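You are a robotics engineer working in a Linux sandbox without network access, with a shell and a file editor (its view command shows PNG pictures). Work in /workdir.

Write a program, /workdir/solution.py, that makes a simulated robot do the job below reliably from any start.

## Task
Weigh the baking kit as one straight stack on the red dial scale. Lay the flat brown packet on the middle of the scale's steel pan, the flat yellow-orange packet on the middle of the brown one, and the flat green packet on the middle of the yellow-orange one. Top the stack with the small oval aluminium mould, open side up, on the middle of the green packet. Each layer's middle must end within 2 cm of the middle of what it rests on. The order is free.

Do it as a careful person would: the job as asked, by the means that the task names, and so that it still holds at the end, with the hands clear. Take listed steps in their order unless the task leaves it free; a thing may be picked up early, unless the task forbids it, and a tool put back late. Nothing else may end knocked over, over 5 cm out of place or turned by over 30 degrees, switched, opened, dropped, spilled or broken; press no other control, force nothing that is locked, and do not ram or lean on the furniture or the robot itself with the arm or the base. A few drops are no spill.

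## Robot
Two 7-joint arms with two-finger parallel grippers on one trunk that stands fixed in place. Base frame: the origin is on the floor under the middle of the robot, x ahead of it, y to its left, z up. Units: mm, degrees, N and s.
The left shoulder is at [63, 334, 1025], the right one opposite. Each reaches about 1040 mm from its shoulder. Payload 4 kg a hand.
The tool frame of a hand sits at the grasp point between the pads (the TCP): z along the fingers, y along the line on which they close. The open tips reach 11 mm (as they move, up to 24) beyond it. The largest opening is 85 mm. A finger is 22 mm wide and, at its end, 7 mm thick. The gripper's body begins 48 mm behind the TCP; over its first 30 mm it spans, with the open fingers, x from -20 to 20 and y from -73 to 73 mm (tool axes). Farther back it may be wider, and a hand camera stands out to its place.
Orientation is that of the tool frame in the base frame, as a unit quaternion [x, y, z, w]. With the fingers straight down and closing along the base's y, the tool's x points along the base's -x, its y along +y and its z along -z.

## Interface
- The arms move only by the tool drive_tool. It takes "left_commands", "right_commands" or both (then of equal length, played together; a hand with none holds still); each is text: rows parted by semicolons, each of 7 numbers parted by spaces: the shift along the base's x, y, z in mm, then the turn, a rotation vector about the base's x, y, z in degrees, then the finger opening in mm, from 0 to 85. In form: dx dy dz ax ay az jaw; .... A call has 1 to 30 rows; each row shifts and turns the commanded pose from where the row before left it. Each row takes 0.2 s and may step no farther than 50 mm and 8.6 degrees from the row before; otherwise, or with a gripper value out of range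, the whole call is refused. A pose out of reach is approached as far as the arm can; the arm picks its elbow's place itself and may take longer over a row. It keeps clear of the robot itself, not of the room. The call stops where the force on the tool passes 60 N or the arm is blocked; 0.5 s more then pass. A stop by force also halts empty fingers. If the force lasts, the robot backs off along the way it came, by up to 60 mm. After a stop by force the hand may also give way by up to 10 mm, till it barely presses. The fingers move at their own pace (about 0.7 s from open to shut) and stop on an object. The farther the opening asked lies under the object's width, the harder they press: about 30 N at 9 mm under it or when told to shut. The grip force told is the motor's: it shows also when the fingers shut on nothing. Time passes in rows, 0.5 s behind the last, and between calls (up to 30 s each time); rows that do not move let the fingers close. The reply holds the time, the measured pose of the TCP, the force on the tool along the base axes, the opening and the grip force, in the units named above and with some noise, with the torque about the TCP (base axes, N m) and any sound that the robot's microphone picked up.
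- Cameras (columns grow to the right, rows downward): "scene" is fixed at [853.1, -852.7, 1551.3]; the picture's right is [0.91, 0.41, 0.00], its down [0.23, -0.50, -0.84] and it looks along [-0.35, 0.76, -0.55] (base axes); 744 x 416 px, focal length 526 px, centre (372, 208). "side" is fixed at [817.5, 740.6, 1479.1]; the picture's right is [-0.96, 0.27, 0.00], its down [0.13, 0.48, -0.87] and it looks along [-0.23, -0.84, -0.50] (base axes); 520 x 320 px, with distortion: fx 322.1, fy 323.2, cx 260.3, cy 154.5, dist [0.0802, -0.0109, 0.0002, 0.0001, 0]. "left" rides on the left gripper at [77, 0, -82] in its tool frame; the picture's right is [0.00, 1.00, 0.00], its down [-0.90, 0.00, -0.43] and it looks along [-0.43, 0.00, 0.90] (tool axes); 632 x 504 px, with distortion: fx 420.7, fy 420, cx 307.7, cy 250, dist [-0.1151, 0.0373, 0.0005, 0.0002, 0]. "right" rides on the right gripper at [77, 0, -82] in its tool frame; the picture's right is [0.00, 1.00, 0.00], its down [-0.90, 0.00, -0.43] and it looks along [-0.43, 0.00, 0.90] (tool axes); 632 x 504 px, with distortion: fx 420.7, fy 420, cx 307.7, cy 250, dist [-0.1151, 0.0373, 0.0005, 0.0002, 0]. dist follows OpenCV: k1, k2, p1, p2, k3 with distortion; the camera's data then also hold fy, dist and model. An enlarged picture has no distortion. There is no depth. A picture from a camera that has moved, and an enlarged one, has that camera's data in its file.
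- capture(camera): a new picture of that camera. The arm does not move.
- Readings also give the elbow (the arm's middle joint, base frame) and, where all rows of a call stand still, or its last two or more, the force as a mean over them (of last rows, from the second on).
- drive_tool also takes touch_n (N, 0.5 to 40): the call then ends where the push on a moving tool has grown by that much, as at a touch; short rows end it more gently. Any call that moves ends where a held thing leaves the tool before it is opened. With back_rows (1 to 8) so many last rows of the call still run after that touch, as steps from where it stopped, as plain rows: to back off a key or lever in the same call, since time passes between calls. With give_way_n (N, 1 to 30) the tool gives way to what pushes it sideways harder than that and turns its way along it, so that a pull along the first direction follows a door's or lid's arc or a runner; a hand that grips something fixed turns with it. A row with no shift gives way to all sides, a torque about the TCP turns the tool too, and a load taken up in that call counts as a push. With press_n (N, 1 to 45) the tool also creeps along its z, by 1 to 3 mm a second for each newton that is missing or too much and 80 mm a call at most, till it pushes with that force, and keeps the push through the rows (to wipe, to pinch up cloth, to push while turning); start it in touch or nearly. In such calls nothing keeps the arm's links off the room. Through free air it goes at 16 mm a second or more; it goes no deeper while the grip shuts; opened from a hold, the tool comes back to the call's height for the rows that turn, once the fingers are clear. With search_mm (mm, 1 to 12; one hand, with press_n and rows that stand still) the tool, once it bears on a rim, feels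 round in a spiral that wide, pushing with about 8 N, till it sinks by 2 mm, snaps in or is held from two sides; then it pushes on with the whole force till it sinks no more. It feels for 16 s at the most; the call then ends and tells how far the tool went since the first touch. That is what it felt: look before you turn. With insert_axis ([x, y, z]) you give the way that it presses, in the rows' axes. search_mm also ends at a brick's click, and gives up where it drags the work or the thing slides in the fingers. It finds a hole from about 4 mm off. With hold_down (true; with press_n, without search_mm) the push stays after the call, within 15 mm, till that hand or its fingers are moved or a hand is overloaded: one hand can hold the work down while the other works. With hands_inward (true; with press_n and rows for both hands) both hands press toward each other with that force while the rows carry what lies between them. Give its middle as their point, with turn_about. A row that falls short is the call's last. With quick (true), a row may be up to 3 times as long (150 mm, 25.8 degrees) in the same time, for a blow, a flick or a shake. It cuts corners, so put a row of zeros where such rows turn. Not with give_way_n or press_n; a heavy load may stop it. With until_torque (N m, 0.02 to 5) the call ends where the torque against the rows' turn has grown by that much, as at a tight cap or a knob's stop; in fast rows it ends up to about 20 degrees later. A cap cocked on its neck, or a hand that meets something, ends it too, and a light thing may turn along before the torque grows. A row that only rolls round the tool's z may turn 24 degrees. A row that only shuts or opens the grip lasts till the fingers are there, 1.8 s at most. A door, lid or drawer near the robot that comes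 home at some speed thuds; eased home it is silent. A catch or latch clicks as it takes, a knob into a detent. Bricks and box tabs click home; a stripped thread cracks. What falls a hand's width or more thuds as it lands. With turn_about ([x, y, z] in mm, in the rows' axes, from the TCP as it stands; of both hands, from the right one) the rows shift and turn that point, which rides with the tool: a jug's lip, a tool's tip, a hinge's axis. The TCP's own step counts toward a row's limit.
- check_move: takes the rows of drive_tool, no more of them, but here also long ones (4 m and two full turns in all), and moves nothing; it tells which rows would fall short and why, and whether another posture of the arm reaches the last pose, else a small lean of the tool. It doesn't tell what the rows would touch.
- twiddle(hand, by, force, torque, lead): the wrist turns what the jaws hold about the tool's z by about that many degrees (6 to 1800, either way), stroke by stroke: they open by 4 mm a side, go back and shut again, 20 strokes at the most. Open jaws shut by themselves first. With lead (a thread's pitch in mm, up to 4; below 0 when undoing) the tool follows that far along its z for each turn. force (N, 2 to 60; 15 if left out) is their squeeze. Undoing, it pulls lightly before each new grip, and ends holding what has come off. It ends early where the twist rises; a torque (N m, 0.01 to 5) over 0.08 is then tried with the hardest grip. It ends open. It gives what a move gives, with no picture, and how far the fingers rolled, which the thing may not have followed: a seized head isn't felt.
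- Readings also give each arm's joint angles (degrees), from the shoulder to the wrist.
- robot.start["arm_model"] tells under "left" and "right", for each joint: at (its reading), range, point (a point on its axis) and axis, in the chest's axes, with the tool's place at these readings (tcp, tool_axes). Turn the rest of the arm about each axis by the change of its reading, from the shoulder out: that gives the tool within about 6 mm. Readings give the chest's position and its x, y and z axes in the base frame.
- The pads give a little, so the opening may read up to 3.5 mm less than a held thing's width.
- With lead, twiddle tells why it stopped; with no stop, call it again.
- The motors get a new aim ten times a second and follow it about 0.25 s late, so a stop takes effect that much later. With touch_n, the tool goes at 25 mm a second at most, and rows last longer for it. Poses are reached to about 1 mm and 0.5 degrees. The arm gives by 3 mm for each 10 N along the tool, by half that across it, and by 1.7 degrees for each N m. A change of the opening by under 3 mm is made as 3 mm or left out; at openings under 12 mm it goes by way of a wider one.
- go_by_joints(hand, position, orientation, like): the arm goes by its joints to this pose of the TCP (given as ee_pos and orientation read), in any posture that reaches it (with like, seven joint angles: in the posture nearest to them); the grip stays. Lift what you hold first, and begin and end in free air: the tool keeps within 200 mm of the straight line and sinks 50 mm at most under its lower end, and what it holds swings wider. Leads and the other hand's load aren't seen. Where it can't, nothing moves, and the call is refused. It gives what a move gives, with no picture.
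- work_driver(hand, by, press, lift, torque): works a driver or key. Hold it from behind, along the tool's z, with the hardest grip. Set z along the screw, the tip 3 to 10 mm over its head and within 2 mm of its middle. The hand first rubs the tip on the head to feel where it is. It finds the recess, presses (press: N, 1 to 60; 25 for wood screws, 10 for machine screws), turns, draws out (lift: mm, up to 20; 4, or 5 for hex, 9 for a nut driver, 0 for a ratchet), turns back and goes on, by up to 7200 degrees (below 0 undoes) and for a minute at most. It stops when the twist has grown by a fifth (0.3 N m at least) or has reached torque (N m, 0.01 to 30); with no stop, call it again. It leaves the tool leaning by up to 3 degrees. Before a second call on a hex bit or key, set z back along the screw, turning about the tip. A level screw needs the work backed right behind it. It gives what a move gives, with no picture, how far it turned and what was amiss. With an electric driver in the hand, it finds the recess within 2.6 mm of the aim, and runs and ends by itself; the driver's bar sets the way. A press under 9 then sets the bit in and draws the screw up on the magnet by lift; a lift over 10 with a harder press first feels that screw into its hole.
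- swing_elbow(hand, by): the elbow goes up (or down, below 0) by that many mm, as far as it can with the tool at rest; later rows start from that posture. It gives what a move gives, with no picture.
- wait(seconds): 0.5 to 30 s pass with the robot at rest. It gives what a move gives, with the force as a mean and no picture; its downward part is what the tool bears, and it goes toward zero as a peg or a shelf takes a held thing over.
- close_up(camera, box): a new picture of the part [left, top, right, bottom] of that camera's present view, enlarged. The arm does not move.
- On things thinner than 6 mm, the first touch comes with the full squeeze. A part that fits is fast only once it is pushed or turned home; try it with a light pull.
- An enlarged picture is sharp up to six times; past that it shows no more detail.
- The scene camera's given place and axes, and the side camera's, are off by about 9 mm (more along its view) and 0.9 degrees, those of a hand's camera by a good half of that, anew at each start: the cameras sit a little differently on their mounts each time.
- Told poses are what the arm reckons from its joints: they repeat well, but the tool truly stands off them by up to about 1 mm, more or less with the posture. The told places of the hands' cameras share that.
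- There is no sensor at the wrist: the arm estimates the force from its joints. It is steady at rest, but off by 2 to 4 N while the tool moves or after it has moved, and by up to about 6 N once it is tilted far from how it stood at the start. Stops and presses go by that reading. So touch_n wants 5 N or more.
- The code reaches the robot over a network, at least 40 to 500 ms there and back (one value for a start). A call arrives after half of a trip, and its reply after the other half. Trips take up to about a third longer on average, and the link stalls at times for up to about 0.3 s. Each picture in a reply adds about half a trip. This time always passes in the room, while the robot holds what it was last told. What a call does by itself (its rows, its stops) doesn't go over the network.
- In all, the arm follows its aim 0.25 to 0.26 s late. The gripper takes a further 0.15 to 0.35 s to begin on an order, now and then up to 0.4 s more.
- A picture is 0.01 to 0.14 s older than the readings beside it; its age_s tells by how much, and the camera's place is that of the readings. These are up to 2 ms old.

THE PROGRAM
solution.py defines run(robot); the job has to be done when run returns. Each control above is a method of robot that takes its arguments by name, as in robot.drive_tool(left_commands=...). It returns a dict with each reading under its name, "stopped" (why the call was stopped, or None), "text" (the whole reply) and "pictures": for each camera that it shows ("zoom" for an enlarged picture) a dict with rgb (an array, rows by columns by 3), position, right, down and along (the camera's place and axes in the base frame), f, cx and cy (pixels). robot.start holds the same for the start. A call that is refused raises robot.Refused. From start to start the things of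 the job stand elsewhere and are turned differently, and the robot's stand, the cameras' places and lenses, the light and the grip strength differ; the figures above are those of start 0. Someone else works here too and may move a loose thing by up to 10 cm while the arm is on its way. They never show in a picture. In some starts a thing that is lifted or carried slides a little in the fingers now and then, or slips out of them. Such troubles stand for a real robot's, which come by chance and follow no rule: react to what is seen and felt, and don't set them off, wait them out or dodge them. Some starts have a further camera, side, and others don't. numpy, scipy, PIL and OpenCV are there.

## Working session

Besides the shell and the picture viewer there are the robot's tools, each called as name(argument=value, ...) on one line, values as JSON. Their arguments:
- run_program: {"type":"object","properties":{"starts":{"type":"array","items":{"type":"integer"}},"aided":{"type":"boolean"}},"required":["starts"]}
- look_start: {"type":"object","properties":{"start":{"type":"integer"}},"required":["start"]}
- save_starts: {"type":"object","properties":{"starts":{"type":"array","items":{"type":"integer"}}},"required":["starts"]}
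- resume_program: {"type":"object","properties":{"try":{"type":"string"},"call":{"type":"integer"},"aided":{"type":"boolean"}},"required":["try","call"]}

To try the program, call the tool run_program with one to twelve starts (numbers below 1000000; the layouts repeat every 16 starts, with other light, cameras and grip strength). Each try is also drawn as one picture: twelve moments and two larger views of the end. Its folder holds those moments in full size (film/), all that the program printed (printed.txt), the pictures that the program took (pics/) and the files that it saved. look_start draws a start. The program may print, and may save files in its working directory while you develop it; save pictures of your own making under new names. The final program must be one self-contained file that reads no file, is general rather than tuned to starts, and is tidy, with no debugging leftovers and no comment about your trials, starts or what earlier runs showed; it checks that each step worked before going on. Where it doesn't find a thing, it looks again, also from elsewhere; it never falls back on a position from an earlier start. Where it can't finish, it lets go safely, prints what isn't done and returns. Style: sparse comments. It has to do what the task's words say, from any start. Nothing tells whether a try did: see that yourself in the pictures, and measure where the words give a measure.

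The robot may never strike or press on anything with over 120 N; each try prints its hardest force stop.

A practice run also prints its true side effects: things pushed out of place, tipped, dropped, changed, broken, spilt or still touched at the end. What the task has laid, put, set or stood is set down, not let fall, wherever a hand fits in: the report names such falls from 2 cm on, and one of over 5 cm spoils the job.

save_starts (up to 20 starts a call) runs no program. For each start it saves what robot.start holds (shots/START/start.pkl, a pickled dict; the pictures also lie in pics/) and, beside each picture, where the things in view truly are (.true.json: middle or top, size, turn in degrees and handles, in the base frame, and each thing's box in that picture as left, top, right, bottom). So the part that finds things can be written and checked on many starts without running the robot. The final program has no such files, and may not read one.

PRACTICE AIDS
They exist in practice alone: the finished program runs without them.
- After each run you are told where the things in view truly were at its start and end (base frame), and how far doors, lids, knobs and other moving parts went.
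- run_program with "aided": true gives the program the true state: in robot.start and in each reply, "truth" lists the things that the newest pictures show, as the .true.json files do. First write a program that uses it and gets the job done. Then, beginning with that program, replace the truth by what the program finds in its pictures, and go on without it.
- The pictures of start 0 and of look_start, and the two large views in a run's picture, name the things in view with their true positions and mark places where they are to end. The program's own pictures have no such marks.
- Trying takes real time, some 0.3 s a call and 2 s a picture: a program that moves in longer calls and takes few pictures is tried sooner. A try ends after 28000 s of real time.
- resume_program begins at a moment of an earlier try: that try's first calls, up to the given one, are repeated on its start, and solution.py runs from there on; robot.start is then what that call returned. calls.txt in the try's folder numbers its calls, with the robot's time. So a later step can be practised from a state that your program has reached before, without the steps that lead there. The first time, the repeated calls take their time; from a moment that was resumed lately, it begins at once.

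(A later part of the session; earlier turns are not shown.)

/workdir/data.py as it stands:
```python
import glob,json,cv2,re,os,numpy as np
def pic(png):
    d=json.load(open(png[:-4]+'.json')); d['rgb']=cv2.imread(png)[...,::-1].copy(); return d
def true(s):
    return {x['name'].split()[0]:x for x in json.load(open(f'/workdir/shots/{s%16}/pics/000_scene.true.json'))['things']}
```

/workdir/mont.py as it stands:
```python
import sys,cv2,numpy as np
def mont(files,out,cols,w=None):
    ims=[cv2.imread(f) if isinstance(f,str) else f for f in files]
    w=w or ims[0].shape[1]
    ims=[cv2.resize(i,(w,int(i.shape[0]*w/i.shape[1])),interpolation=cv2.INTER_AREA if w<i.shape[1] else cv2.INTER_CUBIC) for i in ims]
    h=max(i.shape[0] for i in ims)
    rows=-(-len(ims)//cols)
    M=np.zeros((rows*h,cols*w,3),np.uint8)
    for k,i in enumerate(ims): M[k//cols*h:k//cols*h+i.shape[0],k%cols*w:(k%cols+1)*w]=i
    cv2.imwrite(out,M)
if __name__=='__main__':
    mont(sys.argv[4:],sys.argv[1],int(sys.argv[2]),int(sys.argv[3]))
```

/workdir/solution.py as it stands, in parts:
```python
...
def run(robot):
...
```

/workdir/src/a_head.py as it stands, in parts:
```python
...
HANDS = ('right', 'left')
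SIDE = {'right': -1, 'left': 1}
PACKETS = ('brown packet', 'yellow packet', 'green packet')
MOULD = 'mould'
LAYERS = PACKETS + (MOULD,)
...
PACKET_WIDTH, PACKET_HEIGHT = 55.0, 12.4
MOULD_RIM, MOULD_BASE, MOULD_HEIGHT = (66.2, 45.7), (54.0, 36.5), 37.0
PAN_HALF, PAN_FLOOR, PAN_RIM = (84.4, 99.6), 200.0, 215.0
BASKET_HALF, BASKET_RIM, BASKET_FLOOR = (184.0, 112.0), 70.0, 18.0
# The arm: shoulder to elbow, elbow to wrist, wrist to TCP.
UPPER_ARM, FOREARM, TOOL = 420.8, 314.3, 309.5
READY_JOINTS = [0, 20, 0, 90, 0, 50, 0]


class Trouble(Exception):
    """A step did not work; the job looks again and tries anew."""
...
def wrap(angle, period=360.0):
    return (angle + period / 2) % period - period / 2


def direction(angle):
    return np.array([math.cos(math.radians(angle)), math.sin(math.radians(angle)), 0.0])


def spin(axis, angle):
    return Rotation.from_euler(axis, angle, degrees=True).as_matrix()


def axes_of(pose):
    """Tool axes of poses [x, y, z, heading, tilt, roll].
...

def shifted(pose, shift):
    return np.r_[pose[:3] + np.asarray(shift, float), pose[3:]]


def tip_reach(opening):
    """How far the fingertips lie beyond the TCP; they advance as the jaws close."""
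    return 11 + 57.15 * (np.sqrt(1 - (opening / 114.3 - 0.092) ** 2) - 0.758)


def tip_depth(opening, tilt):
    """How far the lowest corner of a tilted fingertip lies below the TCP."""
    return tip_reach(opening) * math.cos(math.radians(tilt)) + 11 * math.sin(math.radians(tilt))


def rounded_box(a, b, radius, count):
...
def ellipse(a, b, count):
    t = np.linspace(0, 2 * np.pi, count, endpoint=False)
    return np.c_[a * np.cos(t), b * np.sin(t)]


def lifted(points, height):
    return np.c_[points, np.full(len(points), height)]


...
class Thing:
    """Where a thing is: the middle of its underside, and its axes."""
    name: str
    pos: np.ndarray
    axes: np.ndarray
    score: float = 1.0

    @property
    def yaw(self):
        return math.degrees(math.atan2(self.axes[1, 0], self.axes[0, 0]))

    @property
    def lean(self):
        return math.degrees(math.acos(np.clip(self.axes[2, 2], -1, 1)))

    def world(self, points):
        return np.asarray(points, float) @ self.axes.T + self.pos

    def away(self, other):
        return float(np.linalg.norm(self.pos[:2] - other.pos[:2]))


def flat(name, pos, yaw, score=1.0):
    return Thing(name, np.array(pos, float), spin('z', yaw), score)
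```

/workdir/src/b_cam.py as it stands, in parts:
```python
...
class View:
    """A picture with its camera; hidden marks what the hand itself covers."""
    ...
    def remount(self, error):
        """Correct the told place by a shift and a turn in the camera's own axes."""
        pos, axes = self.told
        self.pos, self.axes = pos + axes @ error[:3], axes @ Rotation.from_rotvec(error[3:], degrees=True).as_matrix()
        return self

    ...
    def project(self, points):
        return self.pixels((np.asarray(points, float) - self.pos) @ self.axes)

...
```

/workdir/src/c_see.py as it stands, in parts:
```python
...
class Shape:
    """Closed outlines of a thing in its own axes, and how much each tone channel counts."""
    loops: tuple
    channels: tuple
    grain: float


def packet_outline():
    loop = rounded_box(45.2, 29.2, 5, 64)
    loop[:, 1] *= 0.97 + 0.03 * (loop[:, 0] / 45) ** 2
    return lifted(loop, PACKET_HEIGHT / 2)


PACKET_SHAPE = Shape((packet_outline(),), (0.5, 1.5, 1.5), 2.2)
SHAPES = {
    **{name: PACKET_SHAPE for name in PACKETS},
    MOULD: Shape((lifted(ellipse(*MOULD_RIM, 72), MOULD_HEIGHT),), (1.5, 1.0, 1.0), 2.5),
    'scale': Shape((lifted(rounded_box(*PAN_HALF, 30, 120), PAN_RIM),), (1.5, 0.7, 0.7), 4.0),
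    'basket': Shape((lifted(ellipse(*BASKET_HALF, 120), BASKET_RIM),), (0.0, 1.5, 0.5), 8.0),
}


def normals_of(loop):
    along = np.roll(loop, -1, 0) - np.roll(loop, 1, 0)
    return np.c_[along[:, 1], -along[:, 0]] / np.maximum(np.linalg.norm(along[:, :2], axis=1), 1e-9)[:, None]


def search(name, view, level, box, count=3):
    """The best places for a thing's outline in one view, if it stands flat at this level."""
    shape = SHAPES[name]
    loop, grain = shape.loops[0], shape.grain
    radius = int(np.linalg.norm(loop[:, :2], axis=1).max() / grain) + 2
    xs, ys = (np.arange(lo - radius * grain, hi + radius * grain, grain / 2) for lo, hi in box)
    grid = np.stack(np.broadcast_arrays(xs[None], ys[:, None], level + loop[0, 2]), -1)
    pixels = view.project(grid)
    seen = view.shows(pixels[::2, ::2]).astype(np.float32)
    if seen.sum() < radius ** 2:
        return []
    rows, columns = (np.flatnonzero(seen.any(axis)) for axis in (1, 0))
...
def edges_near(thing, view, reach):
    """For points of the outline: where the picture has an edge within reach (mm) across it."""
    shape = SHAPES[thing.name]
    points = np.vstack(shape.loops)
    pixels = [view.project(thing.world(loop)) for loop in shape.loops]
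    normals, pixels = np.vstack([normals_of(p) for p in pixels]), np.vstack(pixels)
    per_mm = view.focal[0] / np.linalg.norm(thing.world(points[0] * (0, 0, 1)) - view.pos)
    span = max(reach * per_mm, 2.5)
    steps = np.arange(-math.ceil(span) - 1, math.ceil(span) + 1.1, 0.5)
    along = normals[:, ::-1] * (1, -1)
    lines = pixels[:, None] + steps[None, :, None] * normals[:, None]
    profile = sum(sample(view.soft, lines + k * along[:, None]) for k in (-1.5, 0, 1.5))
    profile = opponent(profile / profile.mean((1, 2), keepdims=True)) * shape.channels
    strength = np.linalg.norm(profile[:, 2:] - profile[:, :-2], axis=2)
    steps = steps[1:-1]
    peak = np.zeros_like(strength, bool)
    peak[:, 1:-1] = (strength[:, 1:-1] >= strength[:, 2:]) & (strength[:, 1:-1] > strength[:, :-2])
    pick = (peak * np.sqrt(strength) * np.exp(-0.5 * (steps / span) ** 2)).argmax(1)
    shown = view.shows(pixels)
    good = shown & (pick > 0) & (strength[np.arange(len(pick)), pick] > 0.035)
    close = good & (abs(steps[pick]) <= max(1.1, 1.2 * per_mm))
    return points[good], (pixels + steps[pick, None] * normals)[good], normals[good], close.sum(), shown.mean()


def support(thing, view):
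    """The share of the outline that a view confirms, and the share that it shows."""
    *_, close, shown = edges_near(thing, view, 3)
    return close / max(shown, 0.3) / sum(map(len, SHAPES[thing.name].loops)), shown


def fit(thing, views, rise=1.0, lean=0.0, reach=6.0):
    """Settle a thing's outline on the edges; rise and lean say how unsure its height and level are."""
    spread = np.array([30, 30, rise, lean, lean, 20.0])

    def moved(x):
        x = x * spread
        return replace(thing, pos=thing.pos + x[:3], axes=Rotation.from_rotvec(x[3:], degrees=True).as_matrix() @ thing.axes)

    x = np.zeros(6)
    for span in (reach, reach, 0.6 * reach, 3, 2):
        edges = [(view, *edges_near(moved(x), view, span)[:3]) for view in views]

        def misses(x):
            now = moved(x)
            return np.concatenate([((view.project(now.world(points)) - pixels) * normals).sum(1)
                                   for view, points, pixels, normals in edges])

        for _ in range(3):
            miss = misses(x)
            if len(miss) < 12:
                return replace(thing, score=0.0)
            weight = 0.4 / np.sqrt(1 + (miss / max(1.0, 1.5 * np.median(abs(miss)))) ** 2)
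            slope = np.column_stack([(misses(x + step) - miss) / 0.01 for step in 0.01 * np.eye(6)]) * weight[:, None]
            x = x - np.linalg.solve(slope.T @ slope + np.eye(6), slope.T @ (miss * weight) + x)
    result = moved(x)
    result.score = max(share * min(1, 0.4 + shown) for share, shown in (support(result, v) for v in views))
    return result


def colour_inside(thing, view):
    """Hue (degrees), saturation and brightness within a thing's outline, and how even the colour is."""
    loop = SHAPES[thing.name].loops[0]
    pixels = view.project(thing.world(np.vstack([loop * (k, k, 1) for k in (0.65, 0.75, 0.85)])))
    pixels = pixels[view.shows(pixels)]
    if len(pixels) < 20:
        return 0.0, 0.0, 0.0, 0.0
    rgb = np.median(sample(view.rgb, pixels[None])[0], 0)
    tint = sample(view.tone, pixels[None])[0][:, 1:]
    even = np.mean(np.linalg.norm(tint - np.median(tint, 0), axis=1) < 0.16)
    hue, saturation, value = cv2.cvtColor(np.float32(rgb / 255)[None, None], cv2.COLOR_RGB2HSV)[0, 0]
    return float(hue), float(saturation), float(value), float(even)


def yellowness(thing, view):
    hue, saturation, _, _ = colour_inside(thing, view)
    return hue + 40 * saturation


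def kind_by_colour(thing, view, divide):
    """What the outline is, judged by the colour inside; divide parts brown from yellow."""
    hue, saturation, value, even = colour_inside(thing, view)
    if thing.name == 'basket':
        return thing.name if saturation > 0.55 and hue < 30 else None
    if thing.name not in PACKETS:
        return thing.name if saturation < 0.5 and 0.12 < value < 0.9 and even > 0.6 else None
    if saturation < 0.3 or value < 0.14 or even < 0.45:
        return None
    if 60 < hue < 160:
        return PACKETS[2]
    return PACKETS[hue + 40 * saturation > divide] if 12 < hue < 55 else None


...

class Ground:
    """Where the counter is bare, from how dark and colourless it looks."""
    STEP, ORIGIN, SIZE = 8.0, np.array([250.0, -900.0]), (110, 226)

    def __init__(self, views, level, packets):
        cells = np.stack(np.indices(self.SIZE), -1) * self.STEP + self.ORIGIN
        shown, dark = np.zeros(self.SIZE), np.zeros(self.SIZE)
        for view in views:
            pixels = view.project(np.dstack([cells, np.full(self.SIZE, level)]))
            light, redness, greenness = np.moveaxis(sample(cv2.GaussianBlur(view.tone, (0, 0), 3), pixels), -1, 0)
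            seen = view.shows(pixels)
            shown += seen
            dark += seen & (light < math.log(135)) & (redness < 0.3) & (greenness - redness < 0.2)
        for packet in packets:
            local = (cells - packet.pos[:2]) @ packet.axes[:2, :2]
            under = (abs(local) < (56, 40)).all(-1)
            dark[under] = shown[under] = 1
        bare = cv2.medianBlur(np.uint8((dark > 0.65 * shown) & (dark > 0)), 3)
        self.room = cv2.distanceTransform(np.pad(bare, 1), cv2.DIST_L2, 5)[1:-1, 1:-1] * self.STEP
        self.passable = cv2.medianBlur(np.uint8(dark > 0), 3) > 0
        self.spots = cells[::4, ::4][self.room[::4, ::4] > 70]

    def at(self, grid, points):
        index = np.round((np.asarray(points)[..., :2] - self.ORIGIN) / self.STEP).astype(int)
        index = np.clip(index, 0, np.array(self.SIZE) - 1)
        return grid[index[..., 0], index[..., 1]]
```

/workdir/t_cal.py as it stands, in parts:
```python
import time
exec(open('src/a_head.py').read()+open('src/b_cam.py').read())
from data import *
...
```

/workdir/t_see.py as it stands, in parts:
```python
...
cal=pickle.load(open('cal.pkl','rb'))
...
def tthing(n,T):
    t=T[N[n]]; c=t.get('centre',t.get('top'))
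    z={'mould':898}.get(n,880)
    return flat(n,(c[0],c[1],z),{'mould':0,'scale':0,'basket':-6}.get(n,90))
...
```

```bash
cd /workdir && python3 - <<'E'
s=open('src/c_see.py').read()
s=s.replace('''def fit(thing, views, rise=1.0, lean=0.0, reach=6.0):
    """Settle a thing's outline on the edges; rise and lean say how unsure its height and level are."""
    spread = np.array([30, 30, rise, lean, lean, 20.0])

    def moved(x):
        x = x * spread
        return replace(thing, pos=thing.pos + x[:3], axes=Rotation.from_rotvec(x[3:], degrees=True).as_matrix() @ thing.axes)
''','''def lying(rise, lean=0.0):
    """How unsure the place of a lying thing is: shifts along its own axes, then turns about them."""
    return np.array([30, 30, rise, lean, lean, 20.0])


def fit(thing, views, spread, reach=6.0):
    """Settle a thing's outline on the edges that lie within reach (mm)."""
    def moved(x):
        shift, turn = np.split(x * spread, 2)
        return replace(thing, pos=thing.world(shift), axes=thing.axes @ Rotation.from_rotvec(turn, degrees=True).as_matrix())
''')
a=s.index('def yellowness'); b=s.index('class Ground')
s=s[:a]+'''def kind_by_colour(thing, view):
    """Whether the colour inside the outline suits the shape, and if so a number for the tint."""
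    hue, saturation, value, even = colour_inside(thing, view)
    if thing.name == 'basket':
        suits = saturation > 0.55 and hue < 30
    elif thing.name in PACKETS:
        suits = saturation > 0.3 and value > 0.14 and even > 0.5 and 12 < hue < 160
    else:
        suits = saturation < 0.5 and 0.12 < value < 0.9 and even > 0.6
    return hue + 40 * saturation if suits else None


def sightings(name, views, level, box, spread, count=1):
    """Up to count distinct things of this shape, best first, each confirmed by two views if there are two."""
    shape, found = SHAPES[name], []
    guesses = [(guess, view) for view in views for guess in search(name, view, level, box, count + 2)]
    for guess, view in sorted(guesses, key=lambda pair: -pair[0].score)[:10 * count]:
        if any(guess.away(other) < (APART if other.score > 0.95 else 8) for _, other in found):
            continue
        thing = fit(guess, [view], spread, 2 * shape.grain + 2)
        if thing.score < shape.needed or kind_by_colour(thing, view) is None:
            continue
        tries = [(fit(thing, [other], lying(1), 8), other) for other in views]
        tints = {other: kind_by_colour(near, other) for near, other in tries
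                 if near.score > 0.8 * shape.needed and near.away(thing) < 14}
        tints = {other: tint for other, tint in tints.items() if tint is not None}
        if len(tints) >= min(2, len(views)):
            thing = replace(fit(thing, list(tints), spread), tint=float(np.median(list(tints.values()))))
            if thing.score > shape.needed:
                found.append((thing.score ** 3 * (2 + math.log(len(tints))), thing))
    found = [thing for _, thing in sorted(found, key=lambda pair: -pair[0])]
    return [thing for i, thing in enumerate(found) if all(thing.away(other) > APART for other in found[:i])][:count]


'''+s[b:]
s=s.replace('kind_by_colour','tint_of').replace('''"""Whether the colour inside the outline suits the shape, and if so a number for the tint."""''','''"""A number that grows from brown over yellow to green, or None if the colour does not suit the shape."""''')
s=s.replace('''    """Closed outlines of a thing in its own axes, and how much each tone channel counts."""
    loops: tuple
    channels: tuple
    grain: float
''','''    """A thing's outline in its own axes, the weights of the tone channels, the search step and the least score."""
    loop: np.ndarray
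    channels: tuple
    grain: float
    needed: float
''')
s=s.replace('''PACKET_SHAPE = Shape((packet_outline(),), (0.5, 1.5, 1.5), 2.2)
SHAPES = {
    **{name: PACKET_SHAPE for name in PACKETS},
    MOULD: Shape((lifted(ellipse(*MOULD_RIM, 72), MOULD_HEIGHT),), (1.5, 1.0, 1.0), 2.5),
    'scale': Shape((lifted(rounded_box(*PAN_HALF, 30, 120), PAN_RIM),), (1.5, 0.7, 0.7), 4.0),
    'basket': Shape((lifted(ellipse(*BASKET_HALF, 120), BASKET_RIM),), (0.0, 1.5, 0.5), 8.0),
}''','''SHAPES = {
    **dict.fromkeys(PACKETS, Shape(packet_outline(), (0.5, 1.5, 1.5), 2.2, 0.8)),
    MOULD: Shape(lifted(ellipse(*MOULD_RIM, 72), MOULD_HEIGHT), (1.5, 1.0, 1.0), 2.5, 0.8),
    'scale': Shape(lifted(rounded_box(*PAN_HALF, 30, 120), PAN_RIM), (1.5, 0.7, 0.7), 4.0, 0.6),
    'basket': Shape(lifted(ellipse(*BASKET_HALF, 120), BASKET_RIM), (0.0, 1.5, 0.5), 8.0, 0.4),
}
APART = 50.0''')
s=s.replace('shape.loops[0]','shape.loop').replace('SHAPES[thing.name].loops[0]','SHAPES[thing.name].loop')
s=s.replace('''    points = np.vstack(shape.loops)
    pixels = [view.project(thing.world(loop)) for loop in shape.loops]
    normals, pixels = np.vstack([normals_of(p) for p in pixels]), np.vstack(pixels)
''','''    points = shape.loop
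    pixels = view.project(thing.world(points))
    normals = normals_of(pixels)
''').replace('sum(map(len, SHAPES[thing.name].loops))','len(SHAPES[thing.name].loop)')
open('src/c_see.py','w').write(s)
s=open('src/a_head.py').read()
s=s.replace('    score: float = 1.0\n','    score: float = 1.0\n    tint: float = 0.0\n')
open('src/a_head.py','w').write(s)
E
cat > t_find.py <<'E'
from t_see import *
from mont import mont
ims=[]
for s in (1,3,4,6,8,10,12,15):
    T=true(s); V=[]
    for h in HANDS:
        V+=[View(pic(f),h).remount(cal[s,h]) for f in sorted(glob.glob(f'runs/007_start{s}/pics/*_{h}.png'))[:5]]
    t0=time.time(); o=[]; P=[]
    for n,lv,rise,c in (('brown packet',888,12,4),('mould',888,12,1),('scale',880,2,1),('basket',880,1,1)):
        for t in sightings(n,V,lv,((400,1000),(-750,750)),lying(rise),c):
            k=n if n not in PACKETS else PACKETS[int(t.tint>54.5)+int(t.tint>80)]
            tt=tthing(k,T)
            if n in PACKETS: P.append(t)
            o.append('%s %s y%.0f s%.2f t%.0f'%(k[:3],np.round(t.pos-tt.pos).astype(int),wrap(t.yaw-tt.yaw,180),t.score,t.tint))
    print(s,round(time.time()-t0,1),' | '.join(o))
    g=Ground(V,880,P); im=np.dstack([g.passable*120,np.minimum(g.room*2,255),(g.room>70)*255]).astype(np.uint8)[::-1,::-1].copy(); im[109-27]=255; ims.append(im)
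mont(ims,'v/a.png',3,600)
E
time python3 t_find.py
```

```text
1 14.0 gre [1 0 1] y0 s1.00 t121 | bro [2 0 1] y0 s1.00 t50 | yel [2 0 0] y-0 s1.00 t65 | mou [0 0 0] y0 s1.00 t43 | sca [0 0 2] y-0 s0.87 t32 | bas [ -8 -11   2] y-1 s0.62 t48
3 14.7 gre [ 1 -1  1] y0 s1.00 t121 | yel [1 0 0] y0 s0.98 t65 | bro [ 2  2 -3] y-0 s1.00 t50 | mou [1 0 1] y0 s1.00 t44 | sca [ 1  1 -2] y-0 s0.94 t37 | bas [ 2 -5 -1] y1 s0.61 t49
4 13.6 gre [-1  1 -2] y-0 s1.00 t116 | bro [-1  1 -1] y-0 s1.00 t52 | yel [-1  1 -2] y0 s1.00 t68 | mou [-1  1 -2] y-0 s1.00 t44 | sca [-2  1 -3] y-0 s0.99 t34 | bas [-10   8   0] y1 s0.62 t49
6 14.1 gre [ 0 -1  0] y-0 s1.00 t120 | yel [ 0 -1  0] y-0 s1.00 t66 | bro [-1 -1  0] y0 s1.00 t48 | mou [ 0  0 -1] y0 s1.00 t40 | sca [-2 -1 -1] y0 s0.93 t26 | bas [-3 -5  1] y-1 s0.75 t48
8 13.4 gre [1 0 0] y0 s1.00 t114 | yel [1 0 1] y0 s1.00 t66 | bro [ 1 -2  0] y-0 s1.00 t50 | mou [ 0  0 -1] y-0 s1.00 t63 | sca [-1  1  5] y0 s0.82 t38 | bas [-12  -6  -1] y2 s0.59 t48
10 13.6 yel [0 2 0] y-0 s1.00 t66 | gre [ 0  0 -3] y-0 s1.00 t122 | bro [0 1 1] y0 s1.00 t49 | mou [ 1  0 -3] y1 s0.99 t45 | sca [0 1 1] y0 s0.99 t33 | bas [ -7 -16   2] y-1 s0.79 t48
12 13.2 yel [ 0  0 -2] y-0 s1.00 t65 | gre [ 0  0 -3] y-0 s1.00 t119 | bro [ 0 -1 -1] y-0 s1.00 t49 | mou [-1  0 -3] y-0 s1.00 t46 | sca [-1 -1  0] y-0 s1.00 t36 | bas [-9 -8  0] y0 s0.77 t49
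15 13.8 gre [ 0 -1  1] y-0 s1.00 t121 | yel [0 0 1] y0 s1.00 t66 | bro [0 0 0] y0 s1.00 t48 | mou [ 0 -2 -1] y-0 s1.00 t32 | sca [0 0 1] y0 s0.96 t23 | bas [-11  -1  -2] y-2 s0.59 t48
real	1m52.708s
user	1m51.008s
sys	0m2.693s
```

View /workdir/v/a.png

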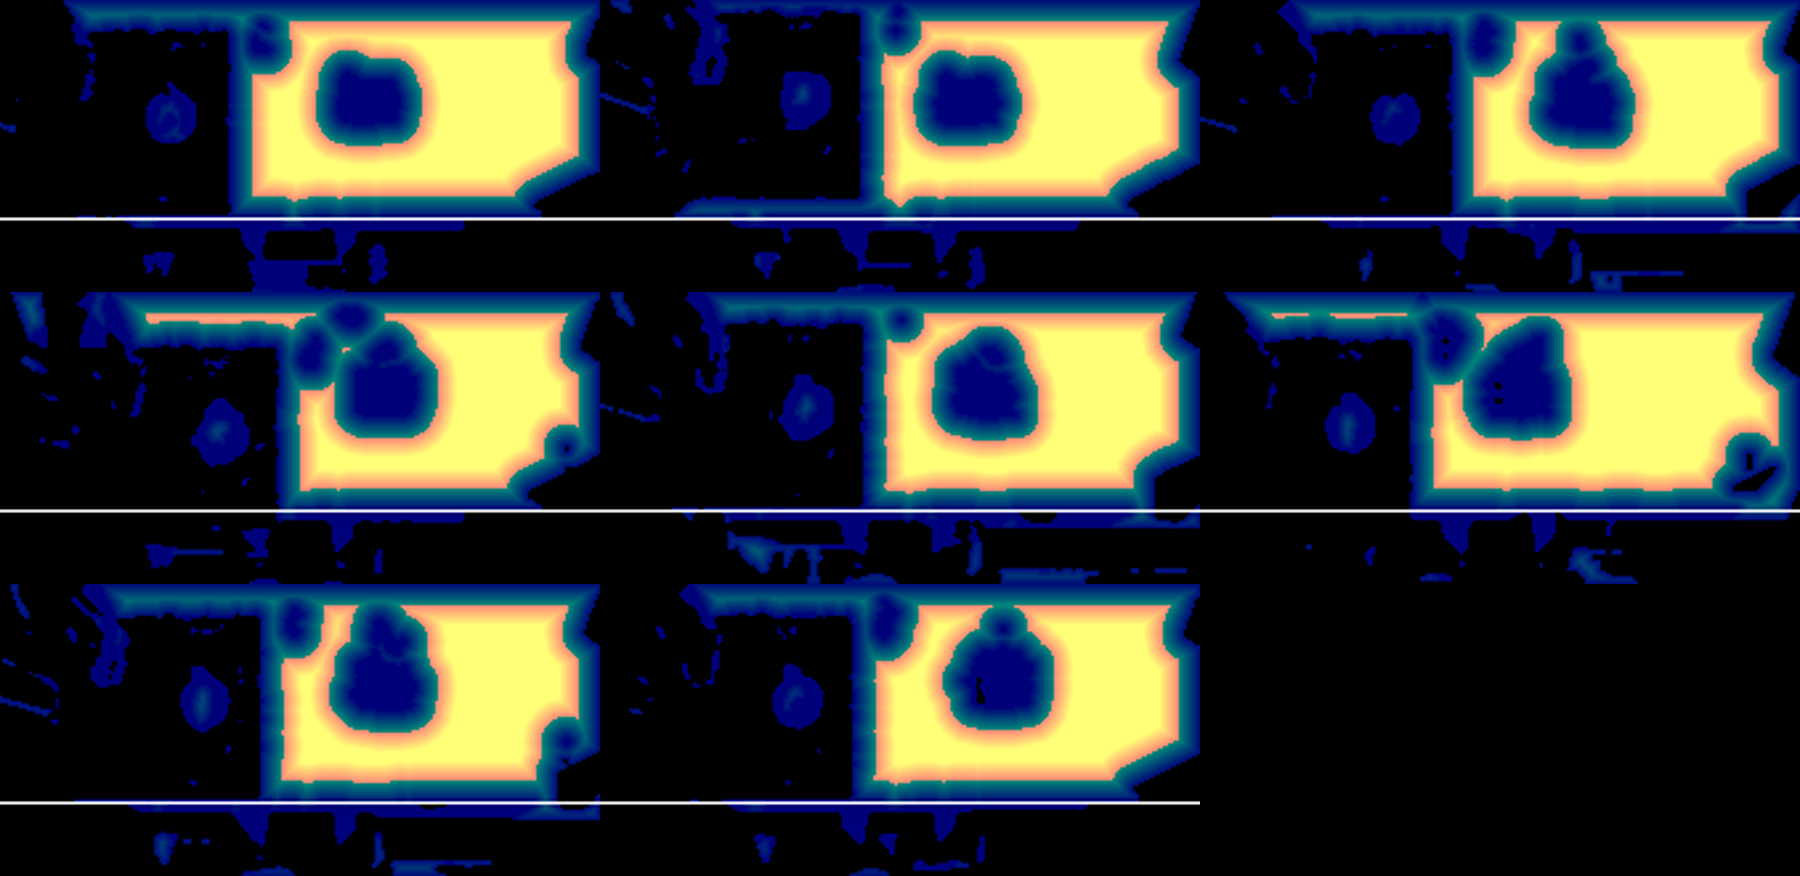

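```bash
cd /workdir && cat > t_prof.py <<'E'
from t_see import *
import cProfile,pstats
s=6;V=[]
for h in HANDS: V+=[View(pic(f),h).remount(cal[s,h]) for f in sorted(glob.glob(f'runs/007_start{s}/pics/*_{h}.png'))[:5]]
def f():
    for n,lv,rise,c in (('brown packet',888,12,4),('mould',888,12,1),('scale',880,2,1),('basket',880,1,1)): sightings(n,V,lv,((400,1000),(-750,750)),lying(rise),c)
cProfile.run('f()','/tmp/p'); pstats.Stats('/tmp/p').sort_stats('cumtime').print_stats(12)
E
python3 t_prof.py | tail -18 | cut -c1-130
```

```text
   Ordered by: cumulative time
   List reduced from 226 to 12 due to restriction <12>

   ncalls  tottime  percall  cumtime  percall filename:lineno(function)
        1    0.000    0.000   14.659   14.659 {built-in method builtins.exec}
        1    0.000    0.000   14.659   14.659 <string>:1(<module>)
        1    0.000    0.000   14.659   14.659 /workdir/t_prof.py:5(f)
        4    0.023    0.006   14.658    3.665 <string>:422(sightings)
       40    0.303    0.008   12.306    0.308 <string>:293(search)
     2880   10.131    0.004   10.131    0.004 {filter2D}
      175    0.074    0.000    2.304    0.013 <string>:369(fit)
    19197    0.296    0.000    2.072    0.000 <string>:158(project)
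    19197    1.396    0.000    1.774    0.000 <string>:149(pixels)
    13071    0.056    0.000    1.393    0.000 <string>:379(misses)
     1077    0.139    0.000    0.662    0.001 <string>:334(edges_near)
    14101    0.117    0.000    0.395    0.000 <string>:371(moved)
```

```bash
cd /workdir && cat >> src/a_head.py <<'E'


def pose_of(pos, axes):
    x, y, z = axes.T
    ahead = np.cross(y, (0, 0, 1.0))
    angles = math.atan2(ahead[1], ahead[0]), math.atan2(z @ ahead, x @ ahead), math.asin(np.clip(-y[2], -1, 1))
    return np.r_[pos, np.degrees(angles)]


def in_tool(thing, pose):
    axes = axes_of(pose)
    return replace(thing, pos=(thing.pos - pose[:3]) @ axes, axes=axes.T @ thing.axes)


def in_room(held, pose):
    axes = axes_of(pose)
    return replace(held, pos=pose[:3] + axes @ held.pos, axes=axes @ held.axes)


def placed(local, pos, yaw):
    """Poses that are given relative to a level thing, once that thing lies at pos and yaw."""
    pose = np.array(local, float)
    pose[..., :3] = pose[..., :3] @ spin('z', yaw).T + pos
    pose[..., 3] = wrap(pose[..., 3] + yaw)
    return pose


def raised(pose, height):
    return pose + (0, 0, height, 0, 0, 0)


def backed(pose, distance):
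    """Up from a pose, leaning the way that the fingers are rolled."""
    level = np.array(pose, float)
    level[..., 4] = 0
    return pose - distance * np.concatenate([axes_of(level)[..., 2], np.zeros_like(level[..., 3:])], -1)


def between(start, end, pace):
    """Poses along a straight move, at most pace mm and pace / 5 degrees apart."""
    change = end - start
    turn = math.hypot(abs(change[3]) + abs(change[5]), change[4])
    return np.linspace(start, end, 1 + max(1, math.ceil(max(np.linalg.norm(change[:3]), 5 * turn) / pace)))
E
python3 - <<'E'
s=open('/workdir/src/a_head.py').read()
s=s.replace('''def shifted(pose, shift):
    return np.r_[pose[:3] + np.asarray(shift, float), pose[3:]]


''','')
s=s.replace('''def tip_depth(opening, tilt):
    """How far the lowest corner of a tilted fingertip lies below the TCP."""
    return tip_reach(opening) * math.cos(math.radians(tilt)) + 11 * math.sin(math.radians(tilt))
''','''def tip_corner(opening, tilt):
    """How far the lowest corner of a tilted fingertip lies ahead of the TCP, and how far below it."""
    sin, cos = math.sin(math.radians(tilt)), math.cos(math.radians(tilt))
    return tip_reach(opening) * sin - 11 * cos, tip_reach(opening) * cos + 11 * sin
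''')
s=s.replace('''UPPER_ARM, FOREARM, TOOL = 420.8, 314.3, 309.5
''','''UPPER_ARM, FOREARM, TOOL = 420.8, 314.3, 309.5
SHOULDER = np.array([63.0, 334.0, 0.0])
''')
open('/workdir/src/a_head.py','w').write(s)
E
cat > src/d_plan.py <<'E'


# ---------------------------------------------------------------- planning

HOVER = 55.0
DRAG_OPENING = 26.0


def hand_balls(opening):
    """The hand as balls [x, y, z, radius] in the tool frame."""
    half, tip = opening / 2, tip_reach(opening)
    joint, knuckle = np.array([half + 25, tip - 51]), np.array([61, -63 - 0.28 * opening])
    finger = [(half + 4.5, tip - 5.5, 5.5), (half + 5.5, tip - 18, 6.5), (half + 7, tip - 32, 8),
              (*joint, 9), (*(joint + knuckle) / 2, 10), (*knuckle, 10)]
    balls = [(x, side * y, z, r) for y, z, r in finger for x in (-6, 6) for side in (-1, 1)]
    balls += [(0, y, -78, 28) for y in (-20, 20)] + [(62, y, -153, 24) for y in (-28, 0, 28)]
    balls += [(0, 0, z, r) for z, r in ((-115, 42), (-155, 41), (-195, 41), (-235, 44), (-275, 54), (-310, 62))]
    return np.array(balls + [(85, 0, -96, 22), (55, 0, -112, 14)])


def load_balls(held):
    if held.name == MOULD:
        points = np.vstack([lifted(ellipse(*MOULD_RIM, 12), MOULD_HEIGHT - 3), lifted(ellipse(*MOULD_BASE, 8), 3)])
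        return lifted(held.world(points), 3)
    return lifted(held.world(lifted(rounded_box(37, 22, 3, 12), 6)), 6)


def blocks_of(thing):
    """A thing as boxes (middle, axes, half sizes)."""
    if thing.name == 'basket':
        ring = ellipse(BASKET_HALF[0] + 8, BASKET_HALF[1] + 8, 16)
        parts = [((*(a + b) / 2, 42), math.degrees(math.atan2(*(b - a)[::-1])), (np.linalg.norm(b - a) / 2, 2, 30))
                 for a, b in zip(ring, np.roll(ring, 1, 0))]
        parts += [((side * 198, 0, 80), 0, (14, 45, 14)) for side in (-1, 1)]
    elif thing.name == 'scale':
        (a, b), middle = PAN_HALF, (PAN_FLOOR + PAN_RIM) / 2
        parts = [((0, 0, 95), 0, (75, 83, 95)), ((0, 0, PAN_FLOOR - 5), 0, (a, b, 5))]
        parts += [((side * (a - 3), 0, middle), 0, (4, b, 8)) for side in (-1, 1)]
        parts += [((0, side * (b - 3), middle), 0, (a, 4, 8)) for side in (-1, 1)]
    elif thing.name == MOULD:
        parts = [((0, 0, MOULD_HEIGHT / 2), 0, (*MOULD_RIM, MOULD_HEIGHT / 2))]
    else:
        parts = [((0, 0, PACKET_HEIGHT / 2), 0, (42, 28, PACKET_HEIGHT / 2))]
    return [(thing.world(middle), thing.axes @ spin('z', yaw), half) for middle, yaw, half in parts]


class Obstacles:
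    def __init__(self, blocks):
        middles, axes, self.halves = (np.array(part, float) for part in zip(*blocks))
        self.axes, self.offsets = np.hstack(axes), np.einsum('kj,kji->ki', middles, axes)

    def clearance(self, poses, balls):
        points = poses[:, None, :3] + balls[:, :3] @ axes_of(poses).transpose(0, 2, 1)
        beyond = abs((points @ self.axes).reshape(len(poses), len(balls), -1, 3) - self.offsets) - self.halves
        x, y, z = np.moveaxis(beyond, -1, 0)
        outside = np.sqrt(np.maximum(x, 0) ** 2 + np.maximum(y, 0) ** 2 + np.maximum(z, 0) ** 2)
        return ((outside + np.minimum(np.maximum(np.maximum(x, y), z), 0)).min(2) - balls[:, 3]).min(1)


def grips_of(name):
    """Ways to hold a level thing, as rows [pose relative to it, opening before, cost]."""
    rows = []
    if name == MOULD:
        slope = (MOULD_RIM[1] - MOULD_BASE[1]) / MOULD_HEIGHT
        roll = math.atan(slope)
        for side, tilt, (opening, cost) in itertools.product((-1, 1), (20, 28, 35, 42, 48), ((36, 0), (26, 8))):
            ahead, below = tip_corner(7.5, tilt)
            height = 10 + below * math.cos(roll)
            wall = MOULD_BASE[1] + slope * height - 3.7
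            rows.append((-ahead - 3, side * wall, height, 0, tilt, -side * math.degrees(roll), opening, cost))
    else:
        for back, tilt, (opening, cost) in itertools.product((0, 14, -14), (20, 35, 42, 50), ((74, 0), (65, 8))):
            ahead, below = tip_corner(PACKET_WIDTH, tilt)
            rows.append((-ahead - 1 - back, 0, below + 1.2, 0, tilt, 0, opening, cost + abs(back)))
    rows = np.array(rows)
    rows[:, 7] += 0.2 * abs(rows[:, 4] - 38)
    return rows


def presses_of():
    """Ways to set two fingertips on the middle of a packet, as rows like those of grips."""
    rows = []
    for heading, tilt in itertools.product(range(-180, 180, 15), (15, 30, 42, 54)):
        ahead, below = tip_corner(DRAG_OPENING, tilt)
        rows.append((*(-ahead * direction(heading)[:2]), PACKET_HEIGHT + below, heading, tilt, 0, DRAG_OPENING, 0.3 * tilt))
    return np.array(rows)


@dataclass
class Move:
    """What a hand is to do with a thing: kind is 'stack', 'shift' (lift it to goal) or 'drag' (slide it there)."""
    cost: float
    kind: str
    hand: str
    local: np.ndarray
    opening: float
    yaw: float
    goal: Thing = None


class Scene:
    """What is known of the counter, and what the arms can do there."""

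    def __init__(self, chest):
        self.shoulder = {hand: np.array(chest, float) + SHOULDER * (1, SIDE[hand], 1) for hand in HANDS}
        self.things, self.level, self.ground = {}, None, None
        self.failed = []

    def on_pan(self, name):
        thing, scale = self.things.get(name), self.things['scale']
        return thing is not None and thing.away(scale) < 130 and thing.pos[2] > scale.pos[2] + PAN_FLOOR - 40

    def seat(self, name):
        """Where a layer belongs, given the layer under it."""
        index, scale = LAYERS.index(name), self.things['scale']
        under = self.things.get(LAYERS[index - 1]) if index else None
        pos, yaw = (scale.pos, wrap(scale.yaw, 90)) if under is None else (under.pos, wrap(under.yaw, 180))
        return flat(name, (*pos[:2], scale.pos[2] + PAN_FLOOR + index * PACKET_HEIGHT), yaw)

    def seated(self, name):
        thing, seat = self.things.get(name), self.seat(name)
        return thing is not None and thing.away(seat) < 11 and abs(thing.pos[2] - seat.pos[2]) < 14 and thing.lean < 12

    def missing_layers(self):
        return list(itertools.dropwhile(self.seated, LAYERS)) if 'scale' in self.things else list(LAYERS)

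    def obstacles(self, without=(), above=-np.inf):
        """The counter and the known things, but for those named and those that end below a height."""
        blocks = [block for name, thing in self.things.items() if name not in without for block in blocks_of(thing)]
        blocks = [(middle, axes, half) for middle, axes, half in blocks if middle[2] + half[2] > above]
        return Obstacles(blocks + [((0, 0, self.level - (500 if above < self.level else 550)), np.eye(3), (3000, 3000, 500))])

    def strain(self, hand, poses):
        """How hard poses are on the arm with its elbow up; infinite where it cannot take them."""
        fingers = axes_of(poses)[..., 2]
        arm = poses[:, :3] - TOOL * fingers - self.shoulder[hand]
        span = np.linalg.norm(arm, axis=1)
        along = arm / span[:, None]
        side = np.cross((0, 0, 1.0), along)
        side /= np.linalg.norm(side, axis=1, keepdims=True)
        cos = np.clip((span ** 2 + FOREARM ** 2 - UPPER_ARM ** 2) / (2 * span * FOREARM), -1, 1)
        sin = np.sqrt(1 - cos ** 2)
        out, aside, up = ((fingers * axis).sum(1) for axis in (along, side, np.cross(along, side)))
        bend = np.degrees(np.arccos(np.clip(out * cos - up * sin, -1, 1)))
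        twist = abs(np.degrees(np.arctan2(aside, -out * sin - up * cos)))
        turn = abs(poses[:, 3] - np.degrees(np.arctan2(arm[:, 1], arm[:, 0])))
        spare = np.min([(718 - span) / 45, (span - 300) / 60, (arm[:, 0] - 130) / 60,
                        (bend - 12) / 15, (108 - bend) / 10, (135 - twist) / 25, (135 - turn) / 15], 0)
        return np.where(spare < 0, np.inf, 25 * np.maximum(1 - spare, 0) ** 2)

    def costs(self, hand, rows, pos, yaw, name, without=()):
        """What it costs to bring the hand down to each of these poses on a thing at pos and yaw."""
        poses = placed(rows[:, :6], pos, yaw)
        path = np.stack([poses, backed(poses, 20), backed(poses, HOVER), raised(poses, 30), raised(poses, HOVER)], 1)
        cost = self.strain(hand, path.reshape(-1, 6)).reshape(len(rows), -1).max(1)
        for pose in self.failed:
            cost[np.linalg.norm(poses - pose, axis=1) < 12] += 60
        if np.isfinite(cost).any():
            obstacles = self.obstacles((name, *without), pos[2] + 7)
            for opening in set(rows[np.isfinite(cost), 6]):
                pick = np.isfinite(cost) & (rows[:, 6] == opening)
                gap = obstacles.clearance(path[pick].reshape(-1, 6), hand_balls(opening)).reshape(pick.sum(), -1).min(1)
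                cost[pick] += np.where(gap < 1, np.inf, 0.15 * np.maximum(16 - gap, 0) ** 2)
        return cost

    def stack_costs(self, hand, rows, name):
        """For each grip, the cost of laying the thing on its seat, and the yaw that it gets there."""
        seat, turns = self.seat(name), np.array([0, -15, 15, -30, 30, -50, 50, -70, 70, 90, 180])
        costs = [self.costs(hand, rows, seat.pos, seat.yaw + turn, name, LAYERS) + 1.5 * abs(wrap(turn, 180)) for turn in turns]
        return np.min(costs, 0), seat.yaw + turns[np.argmin(costs, 0)]

    def best_hold(self, kind, thing, rows, later):
        """The cheapest of the rows on this thing, from either end; later holds each hand's further costs."""
        moves = []
        for (hand, further), yaw in itertools.product(later.items(), (thing.yaw, thing.yaw + 180)):
            usable = rows[np.isfinite(further)]
            if len(usable):
                cost = self.costs(hand, usable, thing.pos, yaw, thing.name) + usable[:, 7] + further[np.isfinite(further)]
                moves.append(Move(cost.min(), kind, hand, usable[cost.argmin(), :6], usable[cost.argmin(), 6], yaw))
        return min((move for move in moves if np.isfinite(move.cost)), key=lambda move: move.cost, default=None)

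    def gap_around(self, thing, stops):
        """How near a thing comes to the others when it lies at each of these places."""
        poses = np.c_[stops, np.tile((thing.yaw, 0, 0), (len(stops), 1))]
        return self.obstacles((thing.name,), thing.pos[2] + 3).clearance(poses, load_balls(in_tool(thing, np.r_[thing.pos, poses[0, 3:]])))

    def free_places(self, name, near):
        """Level places for a thing on the bare counter, those nearest to some points first."""
        spots = self.ground.spots
        for spot in spots[np.argsort(sum(np.linalg.norm(spots - point[:2], axis=1) for point in near))]:
            for yaw in (0, 45, -45, 90):
                goal = flat(name, (*spot, self.level), yaw)
                if self.gap_around(goal, goal.pos[None])[0] > 25:
                    yield goal

    def shifts(self, thing, onward):
        rows = grips_of(thing.name)
        for goal in self.free_places(thing.name, (thing.pos, self.things['scale'].pos)):
            later = onward(goal)
            for yaw in (goal.yaw, goal.yaw + 180) if later else ():
                laying = {hand: self.costs(hand, rows, goal.pos, yaw, thing.name) for hand in HANDS}
                move = self.best_hold('shift', thing, rows, laying)
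                if move:
                    yield replace(move, cost=move.cost + later.cost + 80, goal=flat(thing.name, goal.pos, yaw))

    def drags(self, thing, onward):
        rows = presses_of()
        for distance, angle in itertools.product((45, 75, 110, 150, 200, 260, 330), range(0, 360, 20)):
            stops = np.linspace(thing.pos, thing.pos + distance * direction(angle), 1 + distance // 12)
            goal, gap = replace(thing, pos=stops[-1]), self.gap_around(thing, stops)
            if (self.ground.at(self.ground.room, goal.pos) < 55 or not self.ground.at(self.ground.passable, stops).all()
                    or gap[-1] < 20 or gap.min() < min(10, gap[0] - 0.5)):
                continue
            later = onward(goal)
            if later:
                sliding = {hand: np.max([self.costs(hand, rows, stop, thing.yaw, thing.name) for stop in stops[::-3]], 0)
                           for hand in HANDS}
                move = self.best_hold('drag', thing, rows, sliding)
                if move and move.yaw == thing.yaw:
                    yield replace(move, cost=move.cost + 2 * later.cost + 0.1 * distance + 30, goal=goal)

    def plan(self, name, to_stack):
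        """The next move that brings a thing toward its seat, or else off the pan."""
        thing, rows = self.things[name], grips_of(name)
        stacking = {hand: self.stack_costs(hand, rows, name)[0] for hand in HANDS}

        def direct(place):
            return self.best_hold('stack', place, rows, stacking)

        def anyhow(place):
            return self.best_hold('shift', place, rows, dict.fromkeys(HANDS, np.zeros(len(rows))))

        slides = name in PACKETS and thing.pos[2] < self.level + 6
        moves = [move for move in [direct(thing)] if move and to_stack]
        for options in (self.drags(thing, direct) if slides else (), self.shifts(thing, direct) if anyhow(thing) else ()):
            if all(move.cost > 70 for move in moves):
                moves += itertools.islice(options, 25)
        if slides and not moves:
            moves += itertools.islice(self.drags(thing, anyhow), 25)
        if not moves:
            raise Trouble(f'no hand can get at the {name}')
        return min(moves, key=lambda move: move.cost)

    def route(self, hand, start, goal, balls, without=()):
        """Poses from start to goal that keep the hand and its load well clear of everything known."""
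        obstacles, front = self.obstacles(without), self.ground.spots[:, 0].min()
        turns = [start[3:], goal[3:], np.r_[0, (start[4:] + goal[4:]) / 2]]
        places = list(itertools.product(front + np.array([-20, 70]), SIDE[hand] * np.arange(-200, 600, 140),
                                        self.level + np.array([140, 250, 350])))
        vias = [np.r_[place, turn] for place in places for turn in turns]
        for end, height, inward in itertools.product((start, goal), (0, 60, 130, 220, 300), (0, 0.12, 0.25)):
            vias.append(end + np.r_[inward * (self.shoulder[hand] - end[:3])[:2], height, 0, 0, 0])
        vias = np.array(vias)
        vias = vias[np.isfinite(self.strain(hand, vias)) & (obstacles.clearance(vias, balls) > 15)]
        nodes = np.vstack([start, goal, vias])
        change = nodes[:, None] - nodes
        length = np.linalg.norm(change[..., :3], axis=2) + 1.5 * np.linalg.norm(change[..., 3:], axis=2) + 40
        length[1, 1] = 0
        least = np.minimum(obstacles.clearance(nodes, balls) - 3, 10)

        def risk(i, j):
            path = between(nodes[i], nodes[j], 16)
            strain = self.strain(hand, path[3 * (i == 0):len(path) - 3 * (j == 1)]).sum()
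            if not np.isfinite(strain):
                return strain
            gap = obstacles.clearance(path, balls)
            if (gap < np.linspace(least[i], least[j], len(path))).any():
                return np.inf
            return 0.3 * strain + 0.1 * (np.maximum(35 - gap, 0) ** 2).sum()

        queue, done = [(0.0, 0.0, (0,), True)], set()
        for _ in range(8000):
            if not queue:
                break
            _, cost, path, checked = heapq.heappop(queue)
            if path[-1] in done:
                continue
            if not checked:
                cost += risk(*path[-2:])
                if np.isfinite(cost):
                    heapq.heappush(queue, (cost + 1.3 * length[path[-1], 1], cost, path, True))
            elif path[-1] == 1:
                return nodes[list(path[1:])]
            else:
                done.add(path[-1])
                for node in set(range(len(nodes))) - done:
                    further = cost + length[path[-1], node]
                    heapq.heappush(queue, (further + 1.3 * length[node, 1], further, path + (node,), False))
        raise Trouble('no clear way for the hand')
E
cat > t_plan.py <<'E'
import time,pickle,sys
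exec(''.join(open(f'src/{n}.py').read() for n in ('a_head','b_cam','c_see','d_plan')))
from data import true
np.set_printoptions(precision=0,suppress=True,linewidth=200)
N={'brown packet':'cornstarch','yellow packet':'muscovado','green packet':'pandan','mould':'llanera','scale':'dial','basket':'llanera'}
def tthing(n,T):
    t=T[N[n]]; c=t.get('centre',t.get('top'))
    return flat(n,(c[0],c[1],{'mould':898}.get(n,880)),{'mould':0,'scale':0,'basket':-6}.get(n,90))
def scene(s):
    T=true(s); sc=Scene((0,0,1025)); sc.level=880; sc.things={n:tthing(n,T) for n in N}
    g=Ground.__new__(Ground); cells=np.stack(np.indices(g.SIZE),-1)*g.STEP+g.ORIGIN
    S,B=sc.things['scale'].pos,sc.things['basket'].pos
    pas=(cells[...,0]>470)&(cells[...,1]<B[1]-165)&(cells[...,1]>-700)
    pas|=(cells[...,0]>470)&(cells[...,0]<B[0]-260)
    bare=pas&~((abs(cells[...,0]-S[0]-20)<110)&(abs(cells[...,1]-S[1])<125))
    g.room=cv2.distanceTransform(np.pad(np.uint8(bare),1),cv2.DIST_L2,5)[1:-1,1:-1]*8; g.passable=pas; g.spots=cells[::4,::4][g.room[::4,::4]>70]
    sc.ground=g; return sc
def play(sc,verbose=True):
    o=[];tot=0
    at={h:np.array([470,SIDE[h]*500,1270,0,40,0.]) for h in HANDS}
    for n in LAYERS:
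        for k in range(4):
            t0=time.time(); m=sc.plan(n,True); t=sc.things[n]
            p=placed(m.local,t.pos,m.yaw); r1=sc.route(m.hand,at[m.hand],backed(p,HOVER),hand_balls(m.opening))
            held=in_tool(flat(n,t.pos,m.yaw),p)
            if m.kind=='stack':
                c,y=sc.stack_costs(m.hand,np.r_[m.local,m.opening,0][None],n); g=flat(n,sc.seat(n).pos,y[0])
            else: g=m.goal
            q=placed(m.local,g.pos,g.yaw); r2=[]
            if m.kind!='drag':
                r2=sc.route(m.hand,raised(p,HOVER),raised(q,HOVER),np.vstack([hand_balls(55 if n in PACKETS else 8),load_balls(held)]),(n,))
            at[m.hand]=backed(q,HOVER); sc.things[n]=g
            o.append('%s %s %s c%.0f h%.0f t%.0f w%.0f%s r%d,%d %.1fs'%(n[:3],m.kind,m.hand[0],m.cost,p[3],p[4],m.opening,'' if m.kind=='stack' and abs(g.yaw)<1 else ' ->%s y%.0f'%(g.pos[:2],g.yaw),len(r1),len(r2),time.time()-t0))
            if m.kind=='stack': break
    return o
if __name__=='__main__':
  for s in map(int,sys.argv[1:]):
    try: print(s,' | '.join(play(scene(s))))
    except Trouble as e: print(s,'TROUBLE',e)
E
time python3 t_plan.py 0 1 2 3
```

```text
0 bro stack r c1 h-90 t42 w74 r1,2 0.1s | yel stack r c4 h90 t42 w74 r3,2 0.1s | gre stack r c1 h90 t42 w74 r2,2 0.1s | mou shift l c93 h0 t20 w36 ->[730. -36.] y0 r1,2 0.4s | mou stack r c2 h0 t48 w36 r2,2 0.1s
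1 bro stack r c3 h90 t42 w74 r1,2 0.1s | yel stack r c1 h90 t42 w74 r2,2 0.1s | gre drag r c52 h30 t30 w26 ->[656. 141.] y90 r2,0 1.3s | gre stack r c1 h90 t42 w74 r1,2 0.1s | mou shift l c93 h0 t20 w36 ->[762.  28.] y0 r1,2 0.3s | mou stack r c2 h0 t48 w36 r2,2 0.1s
2 bro stack r c32 h90 t42 w74 r2,3 0.1s | yel stack r c1 h90 t42 w74 r2,2 0.1s | gre stack r c1 h90 t42 w74 r2,2 0.1s | mou shift l c93 h0 t20 w36 ->[762. 124.] y45 r1,3 0.3s | mou stack r c2 h45 t42 w36 r2,3 0.1s
3 bro drag r c61 h15 t30 w26 ->[ 648. -442.] y90 r1,0 0.7s | bro stack r c1 h-90 t42 w74 r1,2 0.1s | yel stack r c1 h90 t42 w74 r2,2 0.1s | gre stack r c1 h90 t42 w74 r2,2 0.1s | mou shift l c93 h0 t20 w36 ->[762.  28.] y0 r1,3 0.3s | mou stack r c2 h0 t48 w36 r2,2 0.1s
real	0m4.979s
user	0m4.998s
sys	0m0.096s
```

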